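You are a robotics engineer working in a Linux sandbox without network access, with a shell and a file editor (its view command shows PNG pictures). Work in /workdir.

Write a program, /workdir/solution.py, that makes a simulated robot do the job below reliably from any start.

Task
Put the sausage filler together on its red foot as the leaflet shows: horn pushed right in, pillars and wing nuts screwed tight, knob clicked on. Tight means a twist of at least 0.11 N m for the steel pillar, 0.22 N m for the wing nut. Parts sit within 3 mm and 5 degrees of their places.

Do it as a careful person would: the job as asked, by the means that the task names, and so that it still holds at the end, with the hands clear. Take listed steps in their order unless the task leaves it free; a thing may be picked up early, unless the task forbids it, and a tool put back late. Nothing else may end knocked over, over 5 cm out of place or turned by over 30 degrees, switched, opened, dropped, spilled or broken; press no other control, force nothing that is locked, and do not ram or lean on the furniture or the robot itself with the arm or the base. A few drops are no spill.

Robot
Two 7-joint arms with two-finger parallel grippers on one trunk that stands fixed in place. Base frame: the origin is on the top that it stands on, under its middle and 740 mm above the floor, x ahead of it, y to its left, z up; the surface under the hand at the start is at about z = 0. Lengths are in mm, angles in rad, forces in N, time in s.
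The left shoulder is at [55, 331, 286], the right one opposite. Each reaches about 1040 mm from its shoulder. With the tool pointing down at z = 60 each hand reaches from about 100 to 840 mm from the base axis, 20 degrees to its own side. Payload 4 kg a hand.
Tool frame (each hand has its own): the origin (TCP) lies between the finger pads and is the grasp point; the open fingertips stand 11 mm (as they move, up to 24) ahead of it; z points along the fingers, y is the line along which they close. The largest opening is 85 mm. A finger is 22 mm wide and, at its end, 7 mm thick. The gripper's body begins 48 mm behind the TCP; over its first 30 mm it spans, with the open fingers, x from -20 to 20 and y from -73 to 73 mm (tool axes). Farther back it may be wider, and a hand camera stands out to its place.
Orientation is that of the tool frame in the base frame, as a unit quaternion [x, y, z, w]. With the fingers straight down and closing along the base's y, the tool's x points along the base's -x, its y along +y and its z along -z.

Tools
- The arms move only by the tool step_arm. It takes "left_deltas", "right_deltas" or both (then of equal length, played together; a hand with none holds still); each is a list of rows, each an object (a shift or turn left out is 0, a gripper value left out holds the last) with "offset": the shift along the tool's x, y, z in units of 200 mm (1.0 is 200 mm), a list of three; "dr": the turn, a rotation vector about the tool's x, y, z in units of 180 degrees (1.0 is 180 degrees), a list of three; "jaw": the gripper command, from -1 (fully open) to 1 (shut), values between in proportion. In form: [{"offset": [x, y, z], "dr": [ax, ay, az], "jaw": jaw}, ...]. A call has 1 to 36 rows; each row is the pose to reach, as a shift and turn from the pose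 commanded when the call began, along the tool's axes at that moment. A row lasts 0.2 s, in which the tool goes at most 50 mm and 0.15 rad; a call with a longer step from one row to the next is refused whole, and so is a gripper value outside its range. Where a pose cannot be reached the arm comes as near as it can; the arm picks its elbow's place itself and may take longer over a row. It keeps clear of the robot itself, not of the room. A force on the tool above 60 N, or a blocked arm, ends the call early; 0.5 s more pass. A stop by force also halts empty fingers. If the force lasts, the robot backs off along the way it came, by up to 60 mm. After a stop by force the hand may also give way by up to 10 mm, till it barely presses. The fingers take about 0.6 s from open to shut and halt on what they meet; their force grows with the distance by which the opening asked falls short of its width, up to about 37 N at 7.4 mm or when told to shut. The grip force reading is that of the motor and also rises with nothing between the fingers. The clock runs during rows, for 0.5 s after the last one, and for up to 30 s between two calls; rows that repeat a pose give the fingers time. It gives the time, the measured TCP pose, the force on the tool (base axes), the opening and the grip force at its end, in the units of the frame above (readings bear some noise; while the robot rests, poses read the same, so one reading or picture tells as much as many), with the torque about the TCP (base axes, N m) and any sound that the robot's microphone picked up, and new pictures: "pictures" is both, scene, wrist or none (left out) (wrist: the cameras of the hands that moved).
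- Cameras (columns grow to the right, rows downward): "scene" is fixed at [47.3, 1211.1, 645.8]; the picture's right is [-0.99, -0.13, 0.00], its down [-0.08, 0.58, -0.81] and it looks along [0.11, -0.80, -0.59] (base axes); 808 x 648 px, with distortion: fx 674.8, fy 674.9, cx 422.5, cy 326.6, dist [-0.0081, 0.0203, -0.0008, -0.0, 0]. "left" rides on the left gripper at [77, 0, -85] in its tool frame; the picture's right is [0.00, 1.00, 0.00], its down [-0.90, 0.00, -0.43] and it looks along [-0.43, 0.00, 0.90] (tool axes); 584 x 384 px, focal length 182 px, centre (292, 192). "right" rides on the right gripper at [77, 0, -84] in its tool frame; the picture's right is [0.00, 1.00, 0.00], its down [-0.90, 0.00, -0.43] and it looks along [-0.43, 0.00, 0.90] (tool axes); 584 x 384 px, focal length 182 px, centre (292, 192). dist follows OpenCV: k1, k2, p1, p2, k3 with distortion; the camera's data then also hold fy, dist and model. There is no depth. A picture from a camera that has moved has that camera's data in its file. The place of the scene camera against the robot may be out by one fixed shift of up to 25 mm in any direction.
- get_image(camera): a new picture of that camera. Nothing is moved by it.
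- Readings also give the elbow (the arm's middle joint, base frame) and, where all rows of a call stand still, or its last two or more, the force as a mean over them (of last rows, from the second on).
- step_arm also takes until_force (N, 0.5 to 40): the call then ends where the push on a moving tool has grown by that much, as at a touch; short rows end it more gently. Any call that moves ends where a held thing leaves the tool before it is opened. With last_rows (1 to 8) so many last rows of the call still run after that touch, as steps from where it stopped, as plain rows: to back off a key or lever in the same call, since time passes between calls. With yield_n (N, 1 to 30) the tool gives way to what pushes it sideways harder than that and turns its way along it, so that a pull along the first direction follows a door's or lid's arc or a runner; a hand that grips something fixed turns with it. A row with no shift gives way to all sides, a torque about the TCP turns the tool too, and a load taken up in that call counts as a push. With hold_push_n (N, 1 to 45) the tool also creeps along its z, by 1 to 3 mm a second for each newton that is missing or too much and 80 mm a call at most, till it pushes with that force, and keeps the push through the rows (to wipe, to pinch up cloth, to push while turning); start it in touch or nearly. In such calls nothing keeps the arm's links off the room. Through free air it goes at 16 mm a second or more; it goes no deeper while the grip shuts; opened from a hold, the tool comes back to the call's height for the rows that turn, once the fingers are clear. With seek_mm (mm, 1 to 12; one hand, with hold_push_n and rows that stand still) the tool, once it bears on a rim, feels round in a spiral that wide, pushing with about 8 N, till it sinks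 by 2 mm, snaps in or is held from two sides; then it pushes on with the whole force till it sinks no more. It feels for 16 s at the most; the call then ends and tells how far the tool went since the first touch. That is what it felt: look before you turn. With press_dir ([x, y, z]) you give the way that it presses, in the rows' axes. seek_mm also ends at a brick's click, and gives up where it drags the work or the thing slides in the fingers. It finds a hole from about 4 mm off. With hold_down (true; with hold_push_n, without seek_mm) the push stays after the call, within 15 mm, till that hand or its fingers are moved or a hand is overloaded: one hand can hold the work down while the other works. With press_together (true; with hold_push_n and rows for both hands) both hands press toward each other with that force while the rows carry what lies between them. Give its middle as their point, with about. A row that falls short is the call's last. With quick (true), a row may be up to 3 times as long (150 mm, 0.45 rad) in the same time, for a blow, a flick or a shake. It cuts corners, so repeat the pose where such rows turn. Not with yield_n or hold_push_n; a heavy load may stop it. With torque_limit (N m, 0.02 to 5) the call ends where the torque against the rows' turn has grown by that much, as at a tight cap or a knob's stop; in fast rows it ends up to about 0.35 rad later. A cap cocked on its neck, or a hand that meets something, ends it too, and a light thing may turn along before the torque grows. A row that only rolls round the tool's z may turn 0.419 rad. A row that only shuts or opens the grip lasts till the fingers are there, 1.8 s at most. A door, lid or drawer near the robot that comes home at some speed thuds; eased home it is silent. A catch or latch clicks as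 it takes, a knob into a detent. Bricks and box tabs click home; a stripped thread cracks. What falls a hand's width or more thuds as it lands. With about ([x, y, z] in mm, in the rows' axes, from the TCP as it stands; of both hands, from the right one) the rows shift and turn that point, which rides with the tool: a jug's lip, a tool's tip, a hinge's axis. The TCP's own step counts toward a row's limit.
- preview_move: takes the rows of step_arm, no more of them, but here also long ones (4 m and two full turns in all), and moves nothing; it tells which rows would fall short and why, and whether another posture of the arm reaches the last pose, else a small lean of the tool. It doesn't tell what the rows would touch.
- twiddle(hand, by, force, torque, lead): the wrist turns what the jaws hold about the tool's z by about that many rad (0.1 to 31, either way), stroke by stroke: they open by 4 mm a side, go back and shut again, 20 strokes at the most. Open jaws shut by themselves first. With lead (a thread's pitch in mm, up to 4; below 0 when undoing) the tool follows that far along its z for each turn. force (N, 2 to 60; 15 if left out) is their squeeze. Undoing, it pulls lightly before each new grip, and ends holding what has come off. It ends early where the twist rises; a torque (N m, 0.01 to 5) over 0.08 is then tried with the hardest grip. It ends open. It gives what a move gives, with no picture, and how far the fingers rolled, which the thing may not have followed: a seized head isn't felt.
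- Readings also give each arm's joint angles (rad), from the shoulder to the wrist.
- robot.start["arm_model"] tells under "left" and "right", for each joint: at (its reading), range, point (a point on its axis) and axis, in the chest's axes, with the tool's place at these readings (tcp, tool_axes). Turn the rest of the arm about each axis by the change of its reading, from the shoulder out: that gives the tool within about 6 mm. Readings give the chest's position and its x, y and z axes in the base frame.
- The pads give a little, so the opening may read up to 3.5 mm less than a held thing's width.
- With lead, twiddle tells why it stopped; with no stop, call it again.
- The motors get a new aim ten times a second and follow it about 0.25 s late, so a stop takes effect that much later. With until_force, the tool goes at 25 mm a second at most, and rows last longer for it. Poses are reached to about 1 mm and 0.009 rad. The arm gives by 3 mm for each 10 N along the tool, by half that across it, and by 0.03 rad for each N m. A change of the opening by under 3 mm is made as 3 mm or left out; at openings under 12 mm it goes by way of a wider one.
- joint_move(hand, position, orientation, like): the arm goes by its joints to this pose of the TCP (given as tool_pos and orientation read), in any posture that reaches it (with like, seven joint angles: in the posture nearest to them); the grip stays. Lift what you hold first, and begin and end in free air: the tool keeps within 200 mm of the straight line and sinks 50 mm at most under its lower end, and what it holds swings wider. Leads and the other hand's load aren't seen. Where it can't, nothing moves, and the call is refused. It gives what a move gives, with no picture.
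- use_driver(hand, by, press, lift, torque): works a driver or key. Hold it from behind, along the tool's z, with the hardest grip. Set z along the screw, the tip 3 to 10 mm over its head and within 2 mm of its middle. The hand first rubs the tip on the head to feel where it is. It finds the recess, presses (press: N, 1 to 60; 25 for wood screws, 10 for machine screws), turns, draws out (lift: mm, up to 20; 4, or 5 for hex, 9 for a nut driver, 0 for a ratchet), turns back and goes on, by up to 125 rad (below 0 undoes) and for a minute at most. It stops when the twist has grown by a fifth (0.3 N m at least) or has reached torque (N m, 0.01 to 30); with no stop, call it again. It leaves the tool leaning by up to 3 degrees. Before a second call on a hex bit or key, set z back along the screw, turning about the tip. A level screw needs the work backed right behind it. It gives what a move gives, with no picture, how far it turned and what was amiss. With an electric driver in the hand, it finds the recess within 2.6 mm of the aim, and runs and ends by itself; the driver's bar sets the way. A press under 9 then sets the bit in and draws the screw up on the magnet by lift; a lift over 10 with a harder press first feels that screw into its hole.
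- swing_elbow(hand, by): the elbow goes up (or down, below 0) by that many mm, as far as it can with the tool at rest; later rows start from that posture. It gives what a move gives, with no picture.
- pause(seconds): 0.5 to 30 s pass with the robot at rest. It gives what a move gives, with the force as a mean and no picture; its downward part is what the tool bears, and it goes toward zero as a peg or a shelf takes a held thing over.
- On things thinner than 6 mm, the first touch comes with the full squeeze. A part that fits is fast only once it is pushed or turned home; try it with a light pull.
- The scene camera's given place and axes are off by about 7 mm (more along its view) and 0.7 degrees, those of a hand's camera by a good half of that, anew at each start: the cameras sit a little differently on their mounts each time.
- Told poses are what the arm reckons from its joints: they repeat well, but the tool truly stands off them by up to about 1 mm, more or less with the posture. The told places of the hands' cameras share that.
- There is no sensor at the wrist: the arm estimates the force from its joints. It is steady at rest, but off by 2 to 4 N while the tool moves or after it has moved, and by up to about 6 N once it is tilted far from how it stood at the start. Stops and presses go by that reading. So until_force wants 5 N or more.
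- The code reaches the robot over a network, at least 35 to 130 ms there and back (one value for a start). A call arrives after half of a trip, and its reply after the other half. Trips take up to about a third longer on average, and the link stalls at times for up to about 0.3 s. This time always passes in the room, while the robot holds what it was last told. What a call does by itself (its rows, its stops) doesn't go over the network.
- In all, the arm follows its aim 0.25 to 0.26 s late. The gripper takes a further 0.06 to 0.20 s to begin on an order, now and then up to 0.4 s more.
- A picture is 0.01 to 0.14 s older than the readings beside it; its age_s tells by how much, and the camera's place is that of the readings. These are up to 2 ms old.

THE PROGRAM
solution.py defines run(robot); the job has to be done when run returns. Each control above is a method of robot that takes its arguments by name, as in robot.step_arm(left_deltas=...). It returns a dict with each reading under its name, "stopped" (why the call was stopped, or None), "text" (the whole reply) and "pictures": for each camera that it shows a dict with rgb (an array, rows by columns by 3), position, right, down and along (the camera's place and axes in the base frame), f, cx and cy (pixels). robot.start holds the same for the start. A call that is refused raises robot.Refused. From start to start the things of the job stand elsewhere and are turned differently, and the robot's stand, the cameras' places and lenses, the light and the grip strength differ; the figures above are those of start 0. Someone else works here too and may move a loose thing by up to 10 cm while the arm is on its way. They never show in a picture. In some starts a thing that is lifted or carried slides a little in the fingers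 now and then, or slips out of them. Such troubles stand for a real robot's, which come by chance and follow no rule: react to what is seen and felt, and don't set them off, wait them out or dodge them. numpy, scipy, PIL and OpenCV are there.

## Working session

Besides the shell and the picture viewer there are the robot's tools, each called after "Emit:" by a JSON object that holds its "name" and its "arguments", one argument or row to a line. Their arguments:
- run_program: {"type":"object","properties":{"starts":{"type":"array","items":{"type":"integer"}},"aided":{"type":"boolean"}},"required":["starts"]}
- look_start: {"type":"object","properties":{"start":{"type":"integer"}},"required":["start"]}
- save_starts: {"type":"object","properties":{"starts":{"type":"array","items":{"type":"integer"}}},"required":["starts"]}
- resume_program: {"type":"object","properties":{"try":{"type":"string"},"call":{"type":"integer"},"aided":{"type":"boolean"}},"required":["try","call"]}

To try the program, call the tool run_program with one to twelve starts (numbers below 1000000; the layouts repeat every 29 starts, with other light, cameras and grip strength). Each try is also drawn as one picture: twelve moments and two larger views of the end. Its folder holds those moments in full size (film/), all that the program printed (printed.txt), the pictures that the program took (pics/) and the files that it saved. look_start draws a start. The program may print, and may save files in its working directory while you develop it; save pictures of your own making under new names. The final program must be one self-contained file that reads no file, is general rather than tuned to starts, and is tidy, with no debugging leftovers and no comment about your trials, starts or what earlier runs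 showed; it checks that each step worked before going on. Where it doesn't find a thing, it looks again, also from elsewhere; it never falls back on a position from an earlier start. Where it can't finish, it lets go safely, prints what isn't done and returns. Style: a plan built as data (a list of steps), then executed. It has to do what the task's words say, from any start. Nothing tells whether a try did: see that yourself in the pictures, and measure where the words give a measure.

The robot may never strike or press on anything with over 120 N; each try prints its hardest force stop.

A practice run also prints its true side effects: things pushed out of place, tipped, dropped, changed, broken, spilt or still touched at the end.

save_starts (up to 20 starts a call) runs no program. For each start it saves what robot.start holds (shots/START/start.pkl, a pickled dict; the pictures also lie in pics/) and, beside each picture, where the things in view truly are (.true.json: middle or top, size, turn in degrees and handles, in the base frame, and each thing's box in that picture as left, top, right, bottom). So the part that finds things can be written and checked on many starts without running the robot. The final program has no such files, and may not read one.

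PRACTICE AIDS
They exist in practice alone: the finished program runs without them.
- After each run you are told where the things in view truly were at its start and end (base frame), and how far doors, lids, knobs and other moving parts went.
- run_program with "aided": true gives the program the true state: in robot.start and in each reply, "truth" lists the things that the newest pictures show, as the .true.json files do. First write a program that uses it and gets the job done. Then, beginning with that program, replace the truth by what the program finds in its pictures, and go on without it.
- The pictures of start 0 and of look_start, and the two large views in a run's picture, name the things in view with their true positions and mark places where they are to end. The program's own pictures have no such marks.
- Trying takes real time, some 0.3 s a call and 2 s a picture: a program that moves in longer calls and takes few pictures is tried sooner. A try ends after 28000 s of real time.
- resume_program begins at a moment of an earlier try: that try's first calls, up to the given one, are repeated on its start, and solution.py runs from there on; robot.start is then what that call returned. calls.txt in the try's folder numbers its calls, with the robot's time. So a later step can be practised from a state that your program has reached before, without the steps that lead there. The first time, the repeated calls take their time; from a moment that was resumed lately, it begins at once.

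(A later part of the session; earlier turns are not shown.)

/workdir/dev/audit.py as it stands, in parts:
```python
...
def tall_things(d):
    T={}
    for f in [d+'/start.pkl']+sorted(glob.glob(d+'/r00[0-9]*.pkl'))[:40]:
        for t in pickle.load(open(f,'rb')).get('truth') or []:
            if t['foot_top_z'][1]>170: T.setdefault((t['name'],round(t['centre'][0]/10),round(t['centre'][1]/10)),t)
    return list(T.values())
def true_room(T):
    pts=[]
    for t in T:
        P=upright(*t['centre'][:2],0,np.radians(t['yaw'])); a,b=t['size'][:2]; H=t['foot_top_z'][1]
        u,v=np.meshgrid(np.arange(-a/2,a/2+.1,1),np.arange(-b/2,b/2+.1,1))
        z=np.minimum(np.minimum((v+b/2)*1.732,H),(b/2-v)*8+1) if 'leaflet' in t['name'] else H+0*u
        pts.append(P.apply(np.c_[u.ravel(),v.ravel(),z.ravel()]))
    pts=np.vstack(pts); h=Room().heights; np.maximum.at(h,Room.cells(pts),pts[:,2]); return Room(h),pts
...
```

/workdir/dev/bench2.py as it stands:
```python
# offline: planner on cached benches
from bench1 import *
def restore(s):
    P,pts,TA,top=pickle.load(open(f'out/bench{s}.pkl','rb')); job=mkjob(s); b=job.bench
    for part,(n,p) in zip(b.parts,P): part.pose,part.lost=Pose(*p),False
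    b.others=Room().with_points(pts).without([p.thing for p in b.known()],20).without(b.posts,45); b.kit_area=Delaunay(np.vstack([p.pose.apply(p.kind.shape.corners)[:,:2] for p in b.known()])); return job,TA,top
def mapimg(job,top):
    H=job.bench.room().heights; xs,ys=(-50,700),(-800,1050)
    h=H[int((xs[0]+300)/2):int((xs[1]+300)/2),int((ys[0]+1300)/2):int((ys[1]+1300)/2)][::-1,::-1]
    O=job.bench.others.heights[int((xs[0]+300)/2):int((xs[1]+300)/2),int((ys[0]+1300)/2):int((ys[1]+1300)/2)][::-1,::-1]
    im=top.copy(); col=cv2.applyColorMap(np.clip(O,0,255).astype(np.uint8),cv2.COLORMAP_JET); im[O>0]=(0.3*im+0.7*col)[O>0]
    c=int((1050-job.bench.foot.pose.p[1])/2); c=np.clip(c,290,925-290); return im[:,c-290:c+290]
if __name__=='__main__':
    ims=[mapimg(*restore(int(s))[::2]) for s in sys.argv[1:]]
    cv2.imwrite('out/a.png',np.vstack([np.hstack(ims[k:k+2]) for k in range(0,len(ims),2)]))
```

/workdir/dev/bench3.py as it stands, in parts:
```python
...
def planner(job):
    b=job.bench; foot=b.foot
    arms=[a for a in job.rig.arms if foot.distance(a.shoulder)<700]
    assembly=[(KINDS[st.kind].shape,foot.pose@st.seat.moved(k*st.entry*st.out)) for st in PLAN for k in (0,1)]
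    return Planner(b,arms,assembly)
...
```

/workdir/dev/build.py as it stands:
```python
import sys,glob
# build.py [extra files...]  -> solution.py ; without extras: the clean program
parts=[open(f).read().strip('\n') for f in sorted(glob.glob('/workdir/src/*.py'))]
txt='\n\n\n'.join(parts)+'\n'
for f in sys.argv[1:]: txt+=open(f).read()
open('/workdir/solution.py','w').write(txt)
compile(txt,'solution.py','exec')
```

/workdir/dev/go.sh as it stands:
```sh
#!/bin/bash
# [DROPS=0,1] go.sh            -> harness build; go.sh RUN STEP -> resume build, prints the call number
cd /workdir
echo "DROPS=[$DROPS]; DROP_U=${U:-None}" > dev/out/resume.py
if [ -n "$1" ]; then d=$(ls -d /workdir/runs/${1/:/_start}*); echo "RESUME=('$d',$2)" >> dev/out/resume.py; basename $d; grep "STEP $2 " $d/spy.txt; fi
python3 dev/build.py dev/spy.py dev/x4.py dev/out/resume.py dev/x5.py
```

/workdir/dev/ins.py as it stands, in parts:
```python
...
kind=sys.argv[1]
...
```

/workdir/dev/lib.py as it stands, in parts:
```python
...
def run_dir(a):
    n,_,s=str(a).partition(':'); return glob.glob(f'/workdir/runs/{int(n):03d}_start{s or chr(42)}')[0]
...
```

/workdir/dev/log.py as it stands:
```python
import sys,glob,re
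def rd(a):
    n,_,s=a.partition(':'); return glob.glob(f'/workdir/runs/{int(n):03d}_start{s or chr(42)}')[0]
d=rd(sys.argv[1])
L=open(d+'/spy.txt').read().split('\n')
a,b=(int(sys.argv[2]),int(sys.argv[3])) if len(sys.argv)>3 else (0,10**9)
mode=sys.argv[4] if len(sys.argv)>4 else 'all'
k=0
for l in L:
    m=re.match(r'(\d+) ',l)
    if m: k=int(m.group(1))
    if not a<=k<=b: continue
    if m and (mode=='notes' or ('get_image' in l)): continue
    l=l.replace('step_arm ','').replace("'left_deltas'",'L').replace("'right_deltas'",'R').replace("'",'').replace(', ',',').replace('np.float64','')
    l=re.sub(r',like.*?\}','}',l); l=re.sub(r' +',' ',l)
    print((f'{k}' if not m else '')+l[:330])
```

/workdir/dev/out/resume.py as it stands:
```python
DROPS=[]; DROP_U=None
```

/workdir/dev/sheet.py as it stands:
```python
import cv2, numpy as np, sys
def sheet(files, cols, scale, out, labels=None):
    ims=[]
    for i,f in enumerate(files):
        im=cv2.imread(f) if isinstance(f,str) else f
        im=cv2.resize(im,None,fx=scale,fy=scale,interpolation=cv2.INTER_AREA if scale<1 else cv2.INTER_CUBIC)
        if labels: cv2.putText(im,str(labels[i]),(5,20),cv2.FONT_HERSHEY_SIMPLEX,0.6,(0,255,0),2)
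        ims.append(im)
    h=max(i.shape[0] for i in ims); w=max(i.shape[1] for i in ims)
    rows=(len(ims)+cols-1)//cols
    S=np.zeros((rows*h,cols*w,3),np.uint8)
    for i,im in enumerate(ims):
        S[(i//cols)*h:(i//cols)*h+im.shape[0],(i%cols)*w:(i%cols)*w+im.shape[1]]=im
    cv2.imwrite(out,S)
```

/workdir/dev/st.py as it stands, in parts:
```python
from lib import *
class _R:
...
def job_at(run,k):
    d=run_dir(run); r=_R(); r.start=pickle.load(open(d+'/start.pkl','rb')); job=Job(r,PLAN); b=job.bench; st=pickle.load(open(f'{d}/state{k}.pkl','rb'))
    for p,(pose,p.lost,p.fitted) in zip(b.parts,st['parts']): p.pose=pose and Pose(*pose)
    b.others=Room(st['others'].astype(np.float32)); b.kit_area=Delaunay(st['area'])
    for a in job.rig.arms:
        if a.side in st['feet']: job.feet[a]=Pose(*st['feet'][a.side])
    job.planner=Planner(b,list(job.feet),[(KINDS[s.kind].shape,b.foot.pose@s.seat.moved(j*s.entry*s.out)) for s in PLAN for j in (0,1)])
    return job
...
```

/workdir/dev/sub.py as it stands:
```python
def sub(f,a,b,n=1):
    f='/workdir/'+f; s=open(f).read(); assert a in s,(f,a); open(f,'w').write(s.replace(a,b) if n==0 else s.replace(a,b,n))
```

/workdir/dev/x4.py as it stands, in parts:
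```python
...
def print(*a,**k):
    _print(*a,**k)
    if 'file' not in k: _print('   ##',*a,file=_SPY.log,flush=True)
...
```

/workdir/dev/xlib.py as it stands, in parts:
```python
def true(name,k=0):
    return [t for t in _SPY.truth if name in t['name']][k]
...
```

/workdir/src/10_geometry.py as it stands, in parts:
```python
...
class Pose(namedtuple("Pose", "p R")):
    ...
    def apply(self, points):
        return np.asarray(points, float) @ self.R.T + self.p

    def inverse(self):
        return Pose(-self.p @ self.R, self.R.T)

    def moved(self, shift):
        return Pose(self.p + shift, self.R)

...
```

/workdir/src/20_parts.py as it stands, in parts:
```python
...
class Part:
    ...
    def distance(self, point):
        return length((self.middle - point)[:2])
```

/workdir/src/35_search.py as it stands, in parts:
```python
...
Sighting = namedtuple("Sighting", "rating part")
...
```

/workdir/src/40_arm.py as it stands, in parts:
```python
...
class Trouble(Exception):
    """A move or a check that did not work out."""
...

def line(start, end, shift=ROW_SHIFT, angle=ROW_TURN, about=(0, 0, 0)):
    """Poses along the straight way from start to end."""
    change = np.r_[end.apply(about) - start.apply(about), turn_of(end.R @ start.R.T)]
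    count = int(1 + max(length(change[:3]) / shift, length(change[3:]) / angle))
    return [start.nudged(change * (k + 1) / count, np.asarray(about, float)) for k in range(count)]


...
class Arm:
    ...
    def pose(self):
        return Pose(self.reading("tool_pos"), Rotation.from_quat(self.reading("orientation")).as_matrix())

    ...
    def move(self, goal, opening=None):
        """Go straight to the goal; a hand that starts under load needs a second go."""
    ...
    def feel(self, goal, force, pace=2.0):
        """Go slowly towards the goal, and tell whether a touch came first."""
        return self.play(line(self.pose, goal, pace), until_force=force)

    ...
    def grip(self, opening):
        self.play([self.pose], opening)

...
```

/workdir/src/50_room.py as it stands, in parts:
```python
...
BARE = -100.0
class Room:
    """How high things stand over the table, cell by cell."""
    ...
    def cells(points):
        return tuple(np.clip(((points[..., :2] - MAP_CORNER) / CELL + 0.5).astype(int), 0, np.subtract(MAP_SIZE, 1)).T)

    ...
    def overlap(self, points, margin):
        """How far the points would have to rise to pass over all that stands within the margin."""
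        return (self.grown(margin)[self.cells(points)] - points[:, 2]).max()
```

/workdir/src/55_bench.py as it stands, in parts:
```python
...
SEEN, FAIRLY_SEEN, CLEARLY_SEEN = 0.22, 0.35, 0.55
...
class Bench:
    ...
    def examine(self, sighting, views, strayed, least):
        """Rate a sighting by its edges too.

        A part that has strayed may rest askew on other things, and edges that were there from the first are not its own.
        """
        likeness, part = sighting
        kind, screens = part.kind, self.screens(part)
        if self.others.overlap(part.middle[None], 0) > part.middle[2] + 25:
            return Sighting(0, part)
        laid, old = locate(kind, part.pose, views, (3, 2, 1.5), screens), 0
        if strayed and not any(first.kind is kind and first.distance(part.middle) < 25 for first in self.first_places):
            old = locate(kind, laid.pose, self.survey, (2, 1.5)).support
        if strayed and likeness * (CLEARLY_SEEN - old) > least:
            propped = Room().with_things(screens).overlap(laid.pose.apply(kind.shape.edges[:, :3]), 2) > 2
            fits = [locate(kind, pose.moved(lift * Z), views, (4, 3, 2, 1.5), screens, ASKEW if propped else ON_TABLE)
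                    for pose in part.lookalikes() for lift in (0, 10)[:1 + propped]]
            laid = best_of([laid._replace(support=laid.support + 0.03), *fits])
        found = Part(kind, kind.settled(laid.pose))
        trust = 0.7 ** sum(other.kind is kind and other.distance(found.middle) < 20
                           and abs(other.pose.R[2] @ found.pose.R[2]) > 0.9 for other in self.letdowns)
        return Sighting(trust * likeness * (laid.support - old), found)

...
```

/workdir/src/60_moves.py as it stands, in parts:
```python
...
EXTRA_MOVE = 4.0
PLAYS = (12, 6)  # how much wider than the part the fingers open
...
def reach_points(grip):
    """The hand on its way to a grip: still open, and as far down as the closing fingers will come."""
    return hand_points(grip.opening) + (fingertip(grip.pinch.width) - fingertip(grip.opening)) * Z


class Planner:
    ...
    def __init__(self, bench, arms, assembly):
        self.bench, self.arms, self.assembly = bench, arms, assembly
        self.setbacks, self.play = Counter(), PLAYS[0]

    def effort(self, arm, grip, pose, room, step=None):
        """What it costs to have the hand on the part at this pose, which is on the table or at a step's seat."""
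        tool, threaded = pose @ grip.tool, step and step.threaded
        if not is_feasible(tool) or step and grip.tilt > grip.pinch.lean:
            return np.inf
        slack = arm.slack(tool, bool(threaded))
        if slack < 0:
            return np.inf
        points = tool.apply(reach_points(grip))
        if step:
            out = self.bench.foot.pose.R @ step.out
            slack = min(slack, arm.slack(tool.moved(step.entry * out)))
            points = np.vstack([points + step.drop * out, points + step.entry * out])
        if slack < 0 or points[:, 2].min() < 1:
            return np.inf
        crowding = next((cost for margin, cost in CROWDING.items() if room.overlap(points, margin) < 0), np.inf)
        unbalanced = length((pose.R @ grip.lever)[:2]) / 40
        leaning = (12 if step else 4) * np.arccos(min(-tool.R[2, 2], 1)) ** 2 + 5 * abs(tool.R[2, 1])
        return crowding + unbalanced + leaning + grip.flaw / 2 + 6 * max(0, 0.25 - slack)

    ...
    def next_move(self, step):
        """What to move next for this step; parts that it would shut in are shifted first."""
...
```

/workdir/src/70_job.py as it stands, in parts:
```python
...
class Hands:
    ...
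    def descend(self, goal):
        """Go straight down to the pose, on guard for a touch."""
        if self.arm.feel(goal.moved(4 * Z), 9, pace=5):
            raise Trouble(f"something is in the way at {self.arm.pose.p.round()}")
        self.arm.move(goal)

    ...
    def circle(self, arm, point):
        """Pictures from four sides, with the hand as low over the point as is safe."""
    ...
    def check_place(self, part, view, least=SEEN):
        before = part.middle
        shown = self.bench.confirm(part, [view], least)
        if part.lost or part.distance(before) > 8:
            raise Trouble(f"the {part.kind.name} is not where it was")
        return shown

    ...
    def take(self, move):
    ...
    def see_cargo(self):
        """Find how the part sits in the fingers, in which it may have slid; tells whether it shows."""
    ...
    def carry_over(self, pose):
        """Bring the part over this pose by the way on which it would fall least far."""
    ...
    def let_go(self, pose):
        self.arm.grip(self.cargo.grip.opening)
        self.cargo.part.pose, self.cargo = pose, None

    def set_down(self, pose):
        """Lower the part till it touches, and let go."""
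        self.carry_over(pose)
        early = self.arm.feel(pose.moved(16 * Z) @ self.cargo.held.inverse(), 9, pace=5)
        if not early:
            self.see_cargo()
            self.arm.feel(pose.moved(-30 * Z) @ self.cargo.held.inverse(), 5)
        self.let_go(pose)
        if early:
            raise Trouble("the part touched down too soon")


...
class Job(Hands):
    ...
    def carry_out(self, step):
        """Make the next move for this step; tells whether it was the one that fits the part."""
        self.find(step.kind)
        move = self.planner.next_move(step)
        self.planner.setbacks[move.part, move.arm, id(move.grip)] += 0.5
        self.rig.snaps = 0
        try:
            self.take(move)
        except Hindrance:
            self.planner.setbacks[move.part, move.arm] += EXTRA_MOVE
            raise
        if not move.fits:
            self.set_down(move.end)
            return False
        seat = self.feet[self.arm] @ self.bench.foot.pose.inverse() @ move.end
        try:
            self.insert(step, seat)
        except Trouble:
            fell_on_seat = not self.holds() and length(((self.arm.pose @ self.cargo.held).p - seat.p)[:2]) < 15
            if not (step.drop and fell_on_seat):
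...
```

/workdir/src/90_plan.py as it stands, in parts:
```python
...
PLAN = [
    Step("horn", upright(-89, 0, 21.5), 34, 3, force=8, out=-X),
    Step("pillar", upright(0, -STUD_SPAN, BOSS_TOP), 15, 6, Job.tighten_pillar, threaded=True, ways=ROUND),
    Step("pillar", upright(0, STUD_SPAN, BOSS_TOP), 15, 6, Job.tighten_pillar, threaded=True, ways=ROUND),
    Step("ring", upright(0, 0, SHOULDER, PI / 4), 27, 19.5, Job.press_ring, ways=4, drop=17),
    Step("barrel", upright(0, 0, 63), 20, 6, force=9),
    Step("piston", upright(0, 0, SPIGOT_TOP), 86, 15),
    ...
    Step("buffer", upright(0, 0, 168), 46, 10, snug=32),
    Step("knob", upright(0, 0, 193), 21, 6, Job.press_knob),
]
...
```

```bash
cd /workdir/dev; cat > t1.py <<'EOF'
from st import *
job=job_at('066:126',7)
R=job.bench.others.heights
h=R[int((250+300)/2):int((620+300)/2),int((560+1300)/2):int((960+1300)/2)][::-1,::-1]
im=cv2.applyColorMap(np.clip(h*1.0+20,0,255).astype(np.uint8),cv2.COLORMAP_JET); im[h<0]=40
im=cv2.resize(im,None,fx=3,fy=3,interpolation=cv2.INTER_NEAREST)
P=lambda x,y:(int((960-y)*1.5),int((620-x)*1.5))
for x in (332,372,412,452): cv2.line(im,P(x,730),P(x,920),(255,255,255),1)
cv2.circle(im,P(354,674),6,(255,255,255),1)
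cv2.imwrite('out/a.png',im)
for x in (332,372,412,452): print(x,[int(job.bench.others.grown(6)[Room.cells(np.array([[x,y,0.]]))][0]) for y in range(710,930,10)])
EOF
python3 t1.py
```

```text
332 [-100, 29, 211, 212, 214, 215, 215, 213, 212, 212, 213, 213, 213, 214, 213, 213, 212, -100, 33, 210, 211, 213]
372 [-100, 67, 69, 104, 102, 72, 24, 212, 212, 212, 212, 213, 213, -100, -100, -100, -100, -100, -100, -100, -100, -100]
412 [-100, -100, -100, -100, 81, 88, 86, -100, 212, 212, 213, 212, -100, -100, -100, -100, -100, -100, -100, -100, -100, -100]
452 [-100, -100, -100, -100, 30, 32, 33, -100, -100, -100, -100, -100, -100, -100, -100, -100, -100, -100, -100, -100, -100, -100]
```

View /workdir/dev/out/a.png

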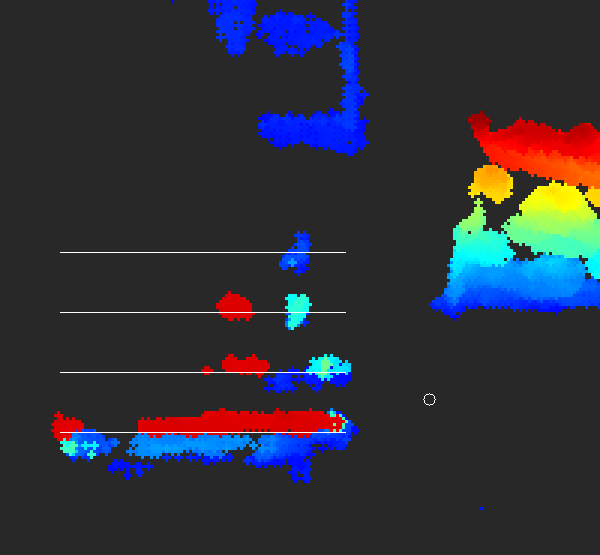

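```bash
cd /workdir/dev; cat audit.py; cat ../src/25_hand.py; sed -n 1,40p ../src/35_search.py | head -5; grep -n "def relief" -A42 ../src/35_search.py
```

```text
# clearance of all past moves from the true tall foreign things, and chart coverage of them
from st import *
import re
def tall_things(d):
    T={}
    for f in [d+'/start.pkl']+sorted(glob.glob(d+'/r00[0-9]*.pkl'))[:40]:
        for t in pickle.load(open(f,'rb')).get('truth') or []:
            if t['foot_top_z'][1]>170: T.setdefault((t['name'],round(t['centre'][0]/10),round(t['centre'][1]/10)),t)
    return list(T.values())
def true_room(T):
    pts=[]
    for t in T:
        P=upright(*t['centre'][:2],0,np.radians(t['yaw'])); a,b=t['size'][:2]; H=t['foot_top_z'][1]
        u,v=np.meshgrid(np.arange(-a/2,a/2+.1,1),np.arange(-b/2,b/2+.1,1))
        z=np.minimum(np.minimum((v+b/2)*1.732,H),(b/2-v)*8+1) if 'leaflet' in t['name'] else H+0*u
        pts.append(P.apply(np.c_[u.ravel(),v.ravel(),z.ravel()]))
    pts=np.vstack(pts); h=Room().heights; np.maximum.at(h,Room.cells(pts),pts[:,2]); return Room(h),pts
if __name__=='__main__':
  for d in sorted(glob.glob('/workdir/runs/'+sys.argv[1]+'_start*')):
    if not os.path.exists(d+'/state0.pkl'): continue
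    run=d[-len(d)+14:].replace('_start',':'); job=job_at(run,0); T=tall_things(d); room,pts=true_room(T)
    top=pts[pts[:,2]>170]; oth=job.bench.others
    if len(sys.argv)>2: oth=oth.with_shadows()
    lack=top[:,2]-oth.grown(20)[Room.cells(top)]; near=np.abs(top[:,1]-job.bench.foot.pose.p[1])<600
    last={}; worst=[]
    if len(sys.argv)<3:
      for l in open(d+'/spy.txt'):
        m=re.match(r"(\d+) [\d.]+ (\w+) \{'(?:hand': ')?(left|right).* p=\[(.*?)\].* q=(\S+)",l)
        if not m: continue
        arm=job.rig.arms[m[3]=='right']; q=np.array(m[5].split(','),float); p=np.array(m[4].split(','),float)
        if m[2]=='joint_move' and arm in last:
            q0,p0=last[arm]; e0,e1=p0-arm.pose_at(q0).p,p-arm.pose_at(q).p
            W=[arm.pose_at(q0+(q-q0)*s).moved((e0+(e1-e0)*s)) for s in np.linspace(0,1,25)]
            o=max(room.overlap(w.apply(hand_points(85)),8) for w in W); worst.append((round(float(o)),int(m[1])))
        last[arm]=q,p
    print(run,'uncharted share %.2f'%(lack[near]>20).mean(),sorted(worst)[::-1][:4],flush=True)
# ------------------------------------------------------------------ the hand

def fingertip(opening):
    """How far the fingertips stand ahead of the TCP."""
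    return np.sqrt(57 ** 2 - (opening / 2 - 6.3) ** 2) - 33


def hand_boxes(opening):
    """The hand as boxes (x range, y range, z range) in the tool's axes."""
    half, tip = opening / 2, fingertip(opening)
    finger = [((-11, 11), (half, half + 8), (tip - 16, tip)),
              ((-11, 11), (half, half + 11), (tip - 38, tip - 16)),
              ((-15, 15), (half - 2, half + 26), (tip - 60, tip - 40)),
              ((-19, 19), (0, 62 + half / 4), (-104, -62)),
              ((-19, 19), (half / 2, half + 31), (-62, tip - 58))]
    mirrored = [(xs, (-ys[1], -ys[0]), zs) for xs, ys, zs in finger]
    return finger + mirrored + [((-20, 20), (-30, 30), (-62, -48)),
                                ((-53, -30), (-15, 15), (-121, -85)),
                                ((-40, 40), (-40, 40), (-260, -100)),
                                ((60, 100), (-15, 15), (-125, -83)),
                                ((30, 82), (-47, 47), (-172, -143)),
                                ((-60, 60), (-60, 60), (-360, -260))]


@cache
def hand_points(opening):
    """Points all over those faces of the hand that can come to lie underneath."""
    points = []
    for ranges in hand_boxes(opening):
        xs, ys, zs = [np.linspace(low, high, int((high - low) / 8) + 2) for low, high in ranges]
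        points += [*product(xs, ys, zs[-1:]), *product(xs[[0, -1]], ys, zs)]
    return np.array(points)


def touches_hand(points, opening):
    """Whether any of these points, in the tool's axes, comes within 3 mm of the hand behind its pads."""
    return any(np.all((points > low - 3) & (points < high + 3), axis=1).any()
               for low, high in np.transpose(hand_boxes(opening), (0, 2, 1)) if high[0] > 11)
# ------------------------------------------------------------------ finding things

PIXEL, RIM = 2.0, 80.0
TALLEST = 290.0
SHADE = np.array([-0.75, 0.3, 0.1])
86:def relief(view, neighbours):
87-    """Points of the room that this picture and its neighbours agree on."""
88-    def detail(of):
89-        fine = (of.tints - cv2.GaussianBlur(of.tints, (0, 0), 2.5)) * np.float32([2, 0.7, 0.7])
90-        return fine * (1 - grow(1 - of.clear, 4))[..., None]
91-
92-    def mean(image):
93-        return cv2.blur(cv2.transform(image, np.ones((1, 3), np.float32)), (7, 7))[::2, ::2]
94-
95-    left, width, height = 60, 464, 288
96-    from_crop = np.c_[X, Y, [left, 0, 1]]
97-    own, others = detail(view)[:height, left:left + width], [detail(other) for other in neighbours]
98-    eye, energy = view.camera().p, mean(own ** 2) + 0.002
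99-    parallax = view.focal * max(length(other.camera().p - eye) for other in neighbours)
100-    levels = eye[2] - parallax / np.arange(parallax / (eye[2] + 25), parallax / max(eye[2] - TALLEST, 110))
101-    scores = []
102-    for z in levels:
103-        to_level = np.linalg.inv(view.from_level(z)) @ from_crop
104-        warped = [warp(image, other.from_level(z) @ to_level, (width, height)) for image, other in zip(others, neighbours)]
105-        scores.append(np.min([2 * mean(own * image) / (energy + mean(image ** 2)) for image in warped], axis=0))
106-    scores, numbers = np.array(scores), np.arange(len(levels))
107-    best, level = scores.max(0), scores.argmax(0)
108-    rival = np.where(np.abs(numbers[:, None, None] - level) > 3, scores, 0).max(0)
109-    rows, columns = np.nonzero((best > 0.7) & (rival < best - 0.2) & (level > 0) & (level < numbers[-1]))
110-    below, at, above = [scores[level[rows, columns] + k, rows, columns] for k in (-1, 0, 1)]
111-    z = np.interp(level[rows, columns] + 0.5 * (below - above) / (below - 2 * at + above - 1e-9), numbers, levels)
112-    rays = np.c_[(2 * np.c_[columns + left / 2, rows] - view.centre) / view.focal, np.ones(len(z))] @ view.camera().R.T
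113-    return eye + rays * ((z - eye[2]) / rays[:, 2])[:, None]
```

```bash
cd /workdir/dev; cat bench3.py; cat lib.py | head -30; ls -d ../runs/0[4-6]*_start*/state0.pkl | sed 's/.*runs.//; s/.state0.pkl//' | awk -F_start '{print $2%29, $0}' | sort -n | awk '{a[$1]=$2} END{for(k in a) printf "%s:%s ", k, a[k]}'
```

```text
from bench2 import *
def planner(job):
    b=job.bench; foot=b.foot
    arms=[a for a in job.rig.arms if foot.distance(a.shoulder)<700]
    assembly=[(KINDS[st.kind].shape,foot.pose@st.seat.moved(k*st.entry*st.out)) for st in PLAN for k in (0,1)]
    return Planner(b,arms,assembly)
def dry(job,pl,steps):
    out=[]
    for st in steps:
        for _ in range(5):
            try: m=pl.next_move(st)
            except Trouble as e: out.append(f'!!{st.kind}:{e}'); return out
            room=job.bench.room(m.part,extra=job.bench.posts)
            e1=pl.effort(m.arm,m.grip,m.start,room); e2=pl.effort(m.arm,m.grip,m.end,room,st if m.fits else None)
            if not m.fits or e1>0.7 or e2>1.1: out.append(f"{'' if m.fits else 'SHIFT '}{m.part.kind.name}/{m.arm.side[0]}{round(np.degrees(m.grip.tilt)) or ''} {e1:.1f}+{e2:.1f}"+('' if m.fits else f' {m.start.p[:2].round()}->{m.end.p[:2].round()}'))
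            m.part.pose=m.end; m.part.fitted=m.fits
            if m.fits: break
        else: out.append('!!loop'); return out
    return out
if __name__=='__main__':
  for s in STARTS[int(sys.argv[1]):int(sys.argv[2])]:
    job,TA,top=restore(s); pl=planner(job); t0=time.time()
    print(s%29,[a.side[0] for a in pl.arms],'; '.join(dry(job,pl,PLAN)),f't={time.time()-t0:.0f}',flush=True)
import sys,os,glob,pickle,json
exec(''.join(open(f).read()+'\n' for f in sorted(glob.glob('/workdir/src/*.py'))))
from sheet import sheet
np.set_printoptions(precision=2,suppress=True,linewidth=200)
def draw(v,sh,pose,size=60,zoom=5,centre=None,gamma=0.7,screens=(),extra=()):
    uv=v.outline(sh,pose,screens)[1]
    c=np.round(((uv.min(0)+uv.max(0))/2 if len(uv) else v.project(pose.p)) if centre is None else centre).astype(int); c=np.clip(c,0,[584,384])
    im=cv2.copyMakeBorder(np.clip(v.image[...,::-1],0,255).astype(np.uint8),300,300,300,300,0)[c[1]+300-size:c[1]+300+size,c[0]+300-size:c[0]+300+size]
    im=cv2.resize((255*(im/255.)**gamma).astype(np.uint8),None,fx=zoom,fy=zoom,interpolation=cv2.INTER_CUBIC)
    for pts,col in [(uv,(0,255,0))]+[(v.outline(s,p)[1],(255,0,255)) for s,p in extra]:
        for u in (pts-c+size+0.5)*zoom-0.5: cv2.circle(im,tuple(int(x) for x in np.round(u*16)),12,col,-1,cv2.LINE_AA,4)
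    return im
def run_dir(a):
    n,_,s=str(a).partition(':'); return glob.glob(f'/workdir/runs/{int(n):03d}_start{s or chr(42)}')[0]
def reply(n,k): return pickle.load(open(f'{run_dir(n)}/r{k:04d}.pkl','rb'))
def crop(n,k,box=(192,100,392,280),zoom=3,gamma=0.7):
    p=list(reply(n,k)['pictures'].values())[0]; im=p['rgb'][box[1]:box[3],box[0]:box[2],::-1]
    im=cv2.resize((255*(im/255.)**gamma).astype(np.uint8),None,fx=zoom,fy=zoom,interpolation=cv2.INTER_CUBIC)
    cv2.putText(im,str(k),(5,20),0,0.6,(0,255,0),2); return im
0:041_start58 1:046_start88 2:066_start147 3:046_start61 4:046_start62 5:051_start92 6:052_start93 7:052_start94 8:053_start95 9:053_start96 10:066_start126 11:043_start69 12:061_start99 13:061_start100 14:062_start101 15:052_start131 16:062_start132 17:062_start104 19:063_start106 20:063_start107 21:043_start79 22:063_start109 23:064_start110 24:064_start111 25:064_start112 26:065_start113 27:065_start114 28:066_start144 
```

```bash
cd /workdir/dev; cat > bench5.py <<'EOF'
# dry run of the planner from recorded first states; clearance of the grips from the true tall things
import sys; A=sys.argv[1:]; sys.argv=sys.argv[:1]
from audit import *
RUNS='41:58 46:88 66:147 46:61 46:62 51:92 52:93 52:94 53:95 53:96 66:126 43:69 61:99 61:100 62:101 52:131 62:132 62:104 63:106 63:107 43:79 63:109 64:110 64:111 64:112 65:113 65:114 66:144'.split()
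for run in RUNS[int(A[0])::int(A[1])] if A[0].isdigit() else A:
    try: job=job_at(run,0)
    except Exception as e: print(run,'no state',e); continue
    pl=job.planner; true,_=true_room(tall_things(run_dir(run))); out=[]; t0=time.time()
    for st in PLAN:
        for _ in range(5):
            try: m=pl.next_move(st)
            except Trouble as e: out.append(f'!!{st.kind}:{e}'); break
            gap=min([mg for mg in (1,5,10,15,20) for P in (m.start,m.end) if true.overlap((P@m.grip.tool).apply(reach_points(m.grip)),mg)>0],default=99)
            if not m.fits or gap<99: out.append(f"{'' if m.fits else 'S '}{m.part.kind.name}/{m.arm.side[0]}{round(np.degrees(m.grip.tilt)) or ''}"+(f' GAP<{gap}' if gap<99 else ''))
            m.part.pose=m.end; m.part.fitted=m.fits
            if m.fits: break
    print(int(run.split(':')[1])%29,run,'; '.join(out),f't={time.time()-t0:.0f}',flush=True)
EOF
sed -i 's/^from lib import \*/from lib import *\nimport time/' st.py
(timeout 560 python3 bench5.py 0 2 > out/b0.txt 2>&1 &) ; timeout 560 python3 bench5.py 1 2 > out/b1.txt 2>&1; sleep 15; sort -n out/b0.txt out/b1.txt
```

```text
0 41:58 S ring/l30 t=9
1 46:88 S buffer/r7; S ring/r15; S nut/l15 GAP<15 t=37
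2 66:147 S buffer/l t=26
3 46:61 S horn/l; S ring/l15; nut/l GAP<15 t=14
4 46:62 S piston/l15; S ring/l22; ring/l GAP<20; S nut/l7 GAP<10; S nut/l22 GAP<10 t=25
5 51:92 S horn/l; S ring/l15; nut/r GAP<15 t=25
6 52:93 S barrel/l; S horn/l15; nut/l GAP<5; S nut/l30 GAP<20 t=47
7 52:94 nut/l GAP<10; S nut/r15 GAP<10 t=35
8 53:95 S crossbar/l30; S horn/l7 GAP<15; horn/l22 GAP<15; S ring/l22 t=10
9 53:96 S crossbar/r7; S nut/l7 GAP<10; S nut/l45 GAP<10 t=40
10 66:126 S piston/l22; S horn/l7; S ring/l22; nut/l GAP<1; S nut/l15 t=17
11 43:69 S crossbar/l30; S ring/l15; nut/l GAP<5 t=13
12 61:99 S barrel/r7; S nut/r30 t=35
13 61:100 S buffer/l; S horn/r; S ring/r15; nut/r GAP<1 t=36
14 62:101 S horn/r7; S nut/l7; S nut/l15 GAP<20 t=35
15 52:131 S ring/l30 t=33
16 62:132 S piston/l7; S crossbar/r30; S ring/r22; nut/r GAP<20 t=31
17 62:104 S crossbar/r7; S nut/r15 t=42
19 63:106 nut/r GAP<20 t=19
20 63:107 S crossbar/r7; S horn/l15; S nut/l15; S nut/l22 t=40
21 43:79 S ring/r7; horn/l7 GAP<15; S nut/r15 t=47
22 63:109 S ring/l15; S nut/l7 GAP<20 t=23
23 64:110 S piston/l; knob/r GAP<20 t=26
24 64:111 S barrel/r7; S pillar/l7; S barrel/r; nut/l GAP<15; nut/l GAP<20 t=42
25 64:112 horn/l7 GAP<10; S nut/r15 GAP<20; nut/l GAP<15 t=28
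26 65:113 S crossbar/r; S nut/l7 GAP<20; S nut/l7 t=37
27 65:114 S buffer/l; horn/l7 GAP<15 t=33
28 66:144 S barrel/l; horn/l GAP<10; S ring/l22; S nut/r15 GAP<15; S nut/r15 t=32
```

```bash
cd /workdir; cat > dev/p.py <<'EOF'
from sub import sub
sub('src/60_moves.py', '''        self.setbacks, self.play = Counter(), PLAYS[0]
''', '''        self.setbacks, self.play = Counter(), PLAYS[0]
        self.towers = Room(np.where(bench.others.heights > 190, bench.others.heights, np.float32(BARE)))
''')
sub('src/60_moves.py', '''        unbalanced =''', '''        crowding += 6 * (self.towers.overlap(points, 50) > 0)  # thin tall things are charted only in patches
        unbalanced =''')
sub('src/55_bench.py', '''        trust = 0.7 ** sum(other.kind is kind and other.distance(found.middle) < 20
                           and abs(other.pose.R[2] @ found.pose.R[2]) > 0.9 for other in self.letdowns)
        return Sighting(trust * likeness * (laid.support - old), found)''', '''        letdowns = sum(other.kind is kind and other.distance(found.middle) < 20
                       and abs(other.pose.R[2] @ found.pose.R[2]) > 0.9 for other in self.letdowns)
        support = laid.support - old
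        return Sighting((0.9 if support > CLEARLY_SEEN else 0.7) ** letdowns * likeness * support, found)''')
sub('src/70_job.py', '''        if part.lost or part.distance(before) > 8:
            raise''', '''        part.lost |= part.distance(before) > 8
        if part.lost:
            raise''')
EOF
PYTHONPATH=dev python3 dev/p.py; cd dev; (timeout 560 python3 bench5.py 0 2 > out/c0.txt 2>&1 &) ; timeout 560 python3 bench5.py 1 2 > out/c1.txt 2>&1; sleep 20; diff <(sort -n out/b0.txt out/b1.txt | sed 's/ t=.*//') <(sort -n out/c0.txt out/c1.txt | sed 's/ t=.*//')
```

```text
3c3
< 2 66:147 S buffer/l
---
> 2 66:147 S buffer/l; S nut/r7
5,7c5,7
< 4 46:62 S piston/l15; S ring/l22; ring/l GAP<20; S nut/l7 GAP<10; S nut/l22 GAP<10
< 5 51:92 S horn/l; S ring/l15; nut/r GAP<15
< 6 52:93 S barrel/l; S horn/l15; nut/l GAP<5; S nut/l30 GAP<20
---
> 4 46:62 S piston/l15; S horn/l15; S ring/l22; S nut/l7 GAP<10; S nut/l22 GAP<10
> 5 51:92 S horn/l; S ring/l15; S nut/l15
> 6 52:93 S barrel/l; S horn/l15; nut/l GAP<5; S nut/r45
9,11c9,11
< 8 53:95 S crossbar/l30; S horn/l7 GAP<15; horn/l22 GAP<15; S ring/l22
< 9 53:96 S crossbar/r7; S nut/l7 GAP<10; S nut/l45 GAP<10
< 10 66:126 S piston/l22; S horn/l7; S ring/l22; nut/l GAP<1; S nut/l15
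---
> 8 53:95 S crossbar/l30; S horn/l15 GAP<10; horn/l22 GAP<15; S ring/l22; S nut/l15
> 9 53:96 S crossbar/r7; S nut/l30; S nut/l45 GAP<10
> 10 66:126 S piston/l22; S horn/l7; S ring/l22; S nut/l15; nut/l GAP<1
14,17c14,17
< 13 61:100 S buffer/l; S horn/r; S ring/r15; nut/r GAP<1
< 14 62:101 S horn/r7; S nut/l7; S nut/l15 GAP<20
< 15 52:131 S ring/l30
< 16 62:132 S piston/l7; S crossbar/r30; S ring/r22; nut/r GAP<20
---
> 13 61:100 S buffer/l; S horn/r; S ring/r15; S nut/l22
> 14 62:101 S horn/r7 GAP<20; S nut/r7 GAP<20; S nut/l15 GAP<20
> 15 52:131 S ring/l30; S nut/r7
> 16 62:132 S piston/l7; S crossbar/r30; S ring/r22; S nut/l7
19,21c19,21
< 19 63:106 nut/r GAP<20
< 20 63:107 S crossbar/r7; S horn/l15; S nut/l15; S nut/l22
< 21 43:79 S ring/r7; horn/l7 GAP<15; S nut/r15
---
> 19 63:106 S nut/l7; S nut/r15
> 20 63:107 S crossbar/r7; S horn/l15; S nut/l15; S nut/l30
> 21 43:79 S ring/r7; horn/l7 GAP<15; S nut/r30
23,28c23,25
< 23 64:110 S piston/l; knob/r GAP<20
< 24 64:111 S barrel/r7; S pillar/l7; S barrel/r; nut/l GAP<15; nut/l GAP<20
< 25 64:112 horn/l7 GAP<10; S nut/r15 GAP<20; nut/l GAP<15
< 26 65:113 S crossbar/r; S nut/l7 GAP<20; S nut/l7
< 27 65:114 S buffer/l; horn/l7 GAP<15
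< 28 66:144 S barrel/l; horn/l GAP<10; S ring/l22; S nut/r15 GAP<15; S nut/r15
---
> 23 64:110 S piston/l; S nut/r15
> 24 64:111 S barrel/r7; S pillar/l7; S barrel/r; S nut/l22; nut/l GAP<20
> 25 64:112 horn/l7 GAP<10; S nut/r15 GAP<20
```

```bash
cd /workdir; cat > dev/p.py <<'EOF'
from sub import sub
sub('src/60_moves.py', '''        self.towers = Room(np.where(bench.others.heights > 190, bench.others.heights, np.float32(BARE)))
''', '')
sub('src/60_moves.py', '''        crowding += 6 * (self.towers.overlap(points, 50) > 0)  # thin tall things are charted only in patches
''', '')
sub('src/40_arm.py', '''def line(start''', '''class Obstacle(Trouble):
    """A touch on a way that should have been free."""


def line(start''')
sub('src/70_job.py', '''raise Trouble(f"something is in the way''', '''raise Obstacle(f"something is in the way''')
sub('src/70_job.py', '''        self.planner.setbacks[move.part, move.arm, id(move.grip)] += 0.5
        self.rig.snaps = 0
        try:
            self.take(move)
        except Hindrance:
            self.planner.setbacks[move.part, move.arm] += EXTRA_MOVE
            raise
''', '''        setbacks, self.rig.snaps = self.planner.setbacks, 0
        setbacks[move.part, move.arm, id(move.grip)] += 0.5
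        try:
            self.take(move)
        except Hindrance:
            setbacks[move.part, move.arm] += EXTRA_MOVE
            raise
        except Obstacle:
            setbacks[move.part, move.arm, id(move.grip)] += EXTRA_MOVE
            raise
''')
EOF
PYTHONPATH=dev python3 dev/p.py; cat dev/ins.py; python3 dev/ins.py barrel knob | cut -c1-200 | tail -70
```

```text
import re,glob,sys,numpy as np
# ins.py KIND [runglob]: for each insert: (bottom z / opening) after each feel, and the xy error of the held part at the first look
kind=sys.argv[1]
for d in sorted(glob.glob('/workdir/runs/'+(sys.argv[2] if len(sys.argv)>2 else '0[4-9]*')+'_start*')):
    try: L=open(d+'/spy.txt').read()
    except: continue
    for blk in L.split('=========== STEP')[1:]:
        if blk.split()[1]!=kind: continue
        for ins in blk.split('# > insert')[1:]:
            ins=re.split(r'# > let_go|##',ins)[0]
            f=re.findall(r' w=([\d.]+)[^\n]*\n\s+# feel (\w)\w+ short \[[^\]]*\] \[([^\]]*)\]',ins)[1:]
            print(d.split('/')[-1].replace('_start',':'),' '.join(f"{float(p.split()[0 if kind=='horn' else 2]):.0f}{'' if t=='T' else '~'}" for w,t,p in f), 'w',f and (f[0][0],f[-1][0]))
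```

```bash
cd /workdir; sed -i 's/:.0f}/:.1f}/' dev/ins.py; python3 dev/ins.py barrel | cut -c1-130; python3 dev/ins.py knob | cut -c1-130
```

```text
041:58 62.5 w ('57.5', '57.5')
041:79 60.7~ w ('56.9', '56.9')
043:69 63.0~ w ('57.2', '57.2')
043:79 63.3 w ('56.9', '56.9')
046:61 78.4 62.6 w ('58.1', '58.1')
046:62 62.4 w ('57.5', '57.5')
046:88 62.5~ w ('57.3', '57.3')
049:66  w []
051:103  w []
051:89 62.5~ w ('58.0', '58.0')
051:92 62.7~ w ('57.6', '57.6')
052:131 63.1~ w ('57.6', '57.6')
052:93 61.8~ w ('57.2', '57.2')
052:94 61.9~ w ('57.6', '57.6')
053:118 74.3 61.7~ w ('56.9', '56.9')
053:95 62.7 w ('56.8', '56.8')
053:96 80.4 72.5 63.0~ w ('57.6', '57.6')
061:100 62.8 w ('57.6', '57.6')
061:99 62.9~ w ('58.0', '58.0')
062:101 62.5 w ('56.8', '56.8')
062:104 63.3~ w ('58.1', '58.1')
062:132 63.1~ w ('58.0', '58.0')
063:106 63.1 w ('57.3', '57.3')
063:107 62.8 w ('56.9', '56.9')
063:109 62.7 w ('58.1', '58.1')
064:110 62.8~ w ('57.4', '57.4')
064:111 63.0~ w ('56.8', '56.8')
064:112 62.4~ w ('57.2', '57.2')
065:113 62.7~ w ('58.1', '58.1')
065:114 62.9~ w ('58.1', '58.1')
066:126 62.7 w ('57.9', '57.9')
066:144  w []
066:144 68.3 w ('56.7', '56.7')
066:147 69.6 69.9 69.5 69.5 69.2 69.5 69.5 69.4 69.8 69.4 69.7 69.9 70.1 69.8 70.3 70.2 70.4 69.6 70.0 70.2 70.4 71.2 70.6 70.9 70
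040:47 194.3 w ('41.7', '41.7')
041:58 194.1 w ('41.5', '41.5')
043:69 206.5 205.2 205.5 206.0 206.7 206.2 204.6 194.3 w ('41.6', '41.6')
043:79 194.4 w ('41.6', '41.6')
046:61 194.3 w ('42.1', '42.1')
046:88 194.5 w ('41.7', '41.7')
051:92 205.2 194.4 w ('42.0', '42.0')
052:131 194.5 w ('41.6', '41.6')
052:93  w []
052:93 210.4 210.8 210.6 210.5 211.0 210.6 210.2 210.8 210.4 210.6 210.9 209.7 211.0 210.4 210.2 210.9 209.8 210.6 210.6 210.4 210
052:93 194.4 w ('42.0', '42.0')
052:94 192.9 w ('41.5', '41.5')
053:118 204.4 204.5 204.4 204.7 193.6 w ('41.9', '41.9')
053:95 204.8 204.8 204.7 205.7 194.1 w ('41.6', '41.6')
053:96 206.4 206.2 206.3 206.3 206.4 204.7 206.2 206.3 196.6 w ('41.2', '41.2')
061:100 204.4 204.5 194.0 w ('42.0', '42.0')
061:99 194.0 w ('41.6', '41.6')
062:101 204.9 194.1 w ('42.0', '42.0')
062:104 194.2 w ('41.4', '41.4')
062:132 205.1 205.5 205.2 193.8 w ('40.8', '40.4')
063:106 194.6 w ('41.6', '41.6')
063:107 193.7~ w ('41.0', '41.0')
063:109 194.5 w ('42.0', '42.0')
064:110 204.4 204.2 204.5 204.5 204.7 205.4 193.7 w ('41.4', '41.4')
064:111 204.3 193.7~ w ('42.0', '42.0')
064:112  w []
065:113 193.5~ w ('41.6', '41.6')
065:114 194.7 w ('41.7', '41.7')
066:144 194.0 w ('41.6', '41.6')
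066:147 194.5 w ('41.6', '41.6')
```

```bash
cd /workdir; cat > dev/p.py <<'EOF'
from sub import sub
sub('src/70_job.py', '''        """Lower the part till it touches, and let go."""
        self.carry_over(pose)
        early = self.arm.feel(pose.moved(16 * Z) @ self.cargo.held.inverse(), 9, pace=5)
        if not early:
            self.see_cargo()
            self.arm.feel(pose.moved(-30 * Z) @ self.cargo.held.inverse(), 5)
        self.let_go(pose)
        if early:
            raise Trouble("the part touched down too soon")
''', '''        """Lower the part till it touches, and let go; it counts as lost if it did not come down as meant."""
        arm, cargo = self.arm, self.cargo
        self.carry_over(pose)
        early = arm.feel(pose.moved(16 * Z) @ cargo.held.inverse(), 9, pace=5)
        cargo.part.lost = early or not self.see_cargo()
        if not early:
            arm.feel(pose.moved(-30 * Z) @ cargo.held.inverse(), 5)
        self.let_go(pose)
        if cargo.part.lost:
            raise Trouble(f"the {cargo.part.kind.name} did not come down as meant")
''')
sub('src/90_plan.py', '20, 6, force=9', '20, 8.5, force=9')
sub('src/90_plan.py', '60, 8)', '60, 12)')
sub('src/90_plan.py', '21, 6, Job.press_knob', '21, 9, Job.press_knob')
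EOF
PYTHONPATH=dev python3 dev/p.py
python3 dev/log.py 066:144 508 518 | cut -c1-330; python3 dev/ins.py crossbar | cut -c1-100 | awk '{print}' | tail -32
```

```text
508 1210.7 {R: 9,until_force: 9} p=[130.1,240.3,38.9] F=[-1.5,0.5,3.0] T=[0.13,-0.33,-0.08] w=15.7 g=0.1 q=1.38,0.79,-0.03,1.67,-0.19,0.45,-2.60 
508 # feel False short [0.4 0.68 0.74] 
509 1211.5 {R: 1} p=[129.9,239.5,33.8] F=[-2.1,-0.4,1.3] T=[0.29,-0.31,-0.15] w=15.7 g=0.0 q=1.38,0.80,-0.02,1.66,-0.18,0.44,-2.60 
510 1212.4 {R: 1} p=[130.1,240.0,35.7] F=[-1.3,-0.7,3.3] T=[0.32,-0.22,-0.16] w=4.1 g=33.0 q=1.38,0.80,-0.02,1.66,-0.18,0.44,-2.60 
510 # > set_down 
510 # > carry_over 
511 1216.5 {R: 6} p=[261.5,201.6,58.8] F=[-1.1,0.1,0.7] T=[0.17,-0.13,-0.03] w=4.1 g=33.7 q=1.16,0.75,0.01,1.67,-0.22,0.49,-2.57 
512 1217.3 {R: 1} p=[261.8,201.4,70.2] F=[-1.3,1.2,1.4] T=[0.01,-0.13,-0.1] w=4.1 g=33.3 q=1.16,0.73,0.02,1.67,-0.22,0.51,-2.57 
513 joint_move REFUSED it found no way there; nothing moved {like: [1.34,0.8,-0.0,1.5,0.35,0.77,1.71],position: [262.47,202.82,70.01]}
514 1225.2 {R: 36} p=[253.3,198.5,63.8] F=[-0.6,-0.1,1.1] T=[0.14,-0.07,-0.15] w=4.1 g=33.8 q=0.93,0.87,-0.59,1.55,0.76,0.83,-0.38 
515 1230.2 {R: 22} p=[263.1,202.7,70.2] F=[-0.9,0.3,1.2] T=[0.1,-0.17,-0.2] w=4.1 g=33.2 q=0.88,0.99,-0.86,1.48,1.09,1.12,1.23 
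516 1232.8 {R: 6} p=[374.0,229.3,61.5] F=[0.4,1.0,1.6] T=[-0.05,0.1,-0.18] w=4.1 g=33.2 q=0.82,1.10,-0.81,1.17,1.06,1.20,1.39 
517 1233.8 {R: 2,until_force: 9} p=[375.1,229.0,51.9] F=[-0.1,0.8,1.6] T=[0.03,0.05,-0.12] w=4.1 g=32.9 q=0.82,1.11,-0.81,1.18,1.07,1.18,1.39 
517 # feel False short [-0.05 -0.33 0.2 ] [379.93 229.07 16.2 ]
517 # > see_cargo 
518 # fit nut n=1 sup=0.42 moved [0.92 0.26 0.3 ] err [0.73 0.39 0.62] yaw -0.5/-180.0 tilt 0.7/1 z0 [16.0,37.0]
518 # fit nut n=1 sup=0.43 moved [-0.21 0.24 1.35] err [-0.4 0.37 1.67] yaw -0.5/-180.0 tilt 1.2/1 z0 [16.0,37.0]
518 # fit nut n=1 sup=0.35 moved [1.02 0.35 3.57] err [ 0.83 0.48 -1.1 ] yaw -0.5/-180.0 tilt 9.8/1 z0 [16.0,37.0]
518 # fit nut n=1 sup=0.24 moved [ 0.95 0.31 -0.3 ] err [ 0.76 0.44 -9.97] yaw -0.6/-180.0 tilt 2.0/1 z0 [16.0,37.0]
041:58 153.1 w ('27.9', '27.9')
041:79 172.8 153.5~ w ('28.1', '28.1')
043:69 174.4 174.0 174.4 174.0 174.1 174.4 174.0 153.3 w ('28.0', '28.0')
043:79 172.8 154.2 w ('28.1', '28.1')
046:61 153.2 w ('28.1', '28.1')
046:62 153.1 w ('27.9', '27.9')
046:88 153.0 w ('28.1', '28.1')
051:89 154.2 w ('27.9', '27.9')
051:92 156.9 w ('28.1', '28.1')
052:131 173.2 172.1 170.8 170.9 152.8 w ('28.2', '28.2')
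052:93 156.4 w ('28.0', '28.0')
052:94 155.9 w ('28.1', '28.1')
053:118 153.4 w ('28.1', '28.1')
053:95 153.7 w ('28.1', '28.1')
053:96 173.9 173.2 174.2 174.3 153.1~ w ('28.0', '28.0')
061:100 153.8 w ('28.1', '28.1')
061:99 153.2~ w ('28.1', '28.1')
062:101 154.8 w ('28.1', '28.1')
062:104 153.2~ w ('28.1', '28.1')
062:132 153.3~ w ('28.0', '28.0')
063:106 153.8~ w ('28.0', '28.0')
063:107 153.3 w ('28.1', '28.1')
063:109 153.5 w ('28.1', '28.1')
064:110 151.1~ w ('28.1', '28.1')
064:111 153.2 w ('27.9', '27.9')
064:112 153.4 w ('27.9', '27.9')
065:113 152.8~ w ('28.1', '28.1')
065:114 153.1~ w ('28.1', '28.1')
066:126 154.1 w ('27.9', '27.9')
066:144 153.8 w ('28.1', '28.1')
066:147 153.7 w ('28.1', '28.1')
```

```bash
cd /workdir; DROPS=0,1,2,3,4,5,6,7,8,9,10 dev/go.sh; python3 -c "import ast;ast.parse(open('solution.py').read())"
```

```text
(no output)
```

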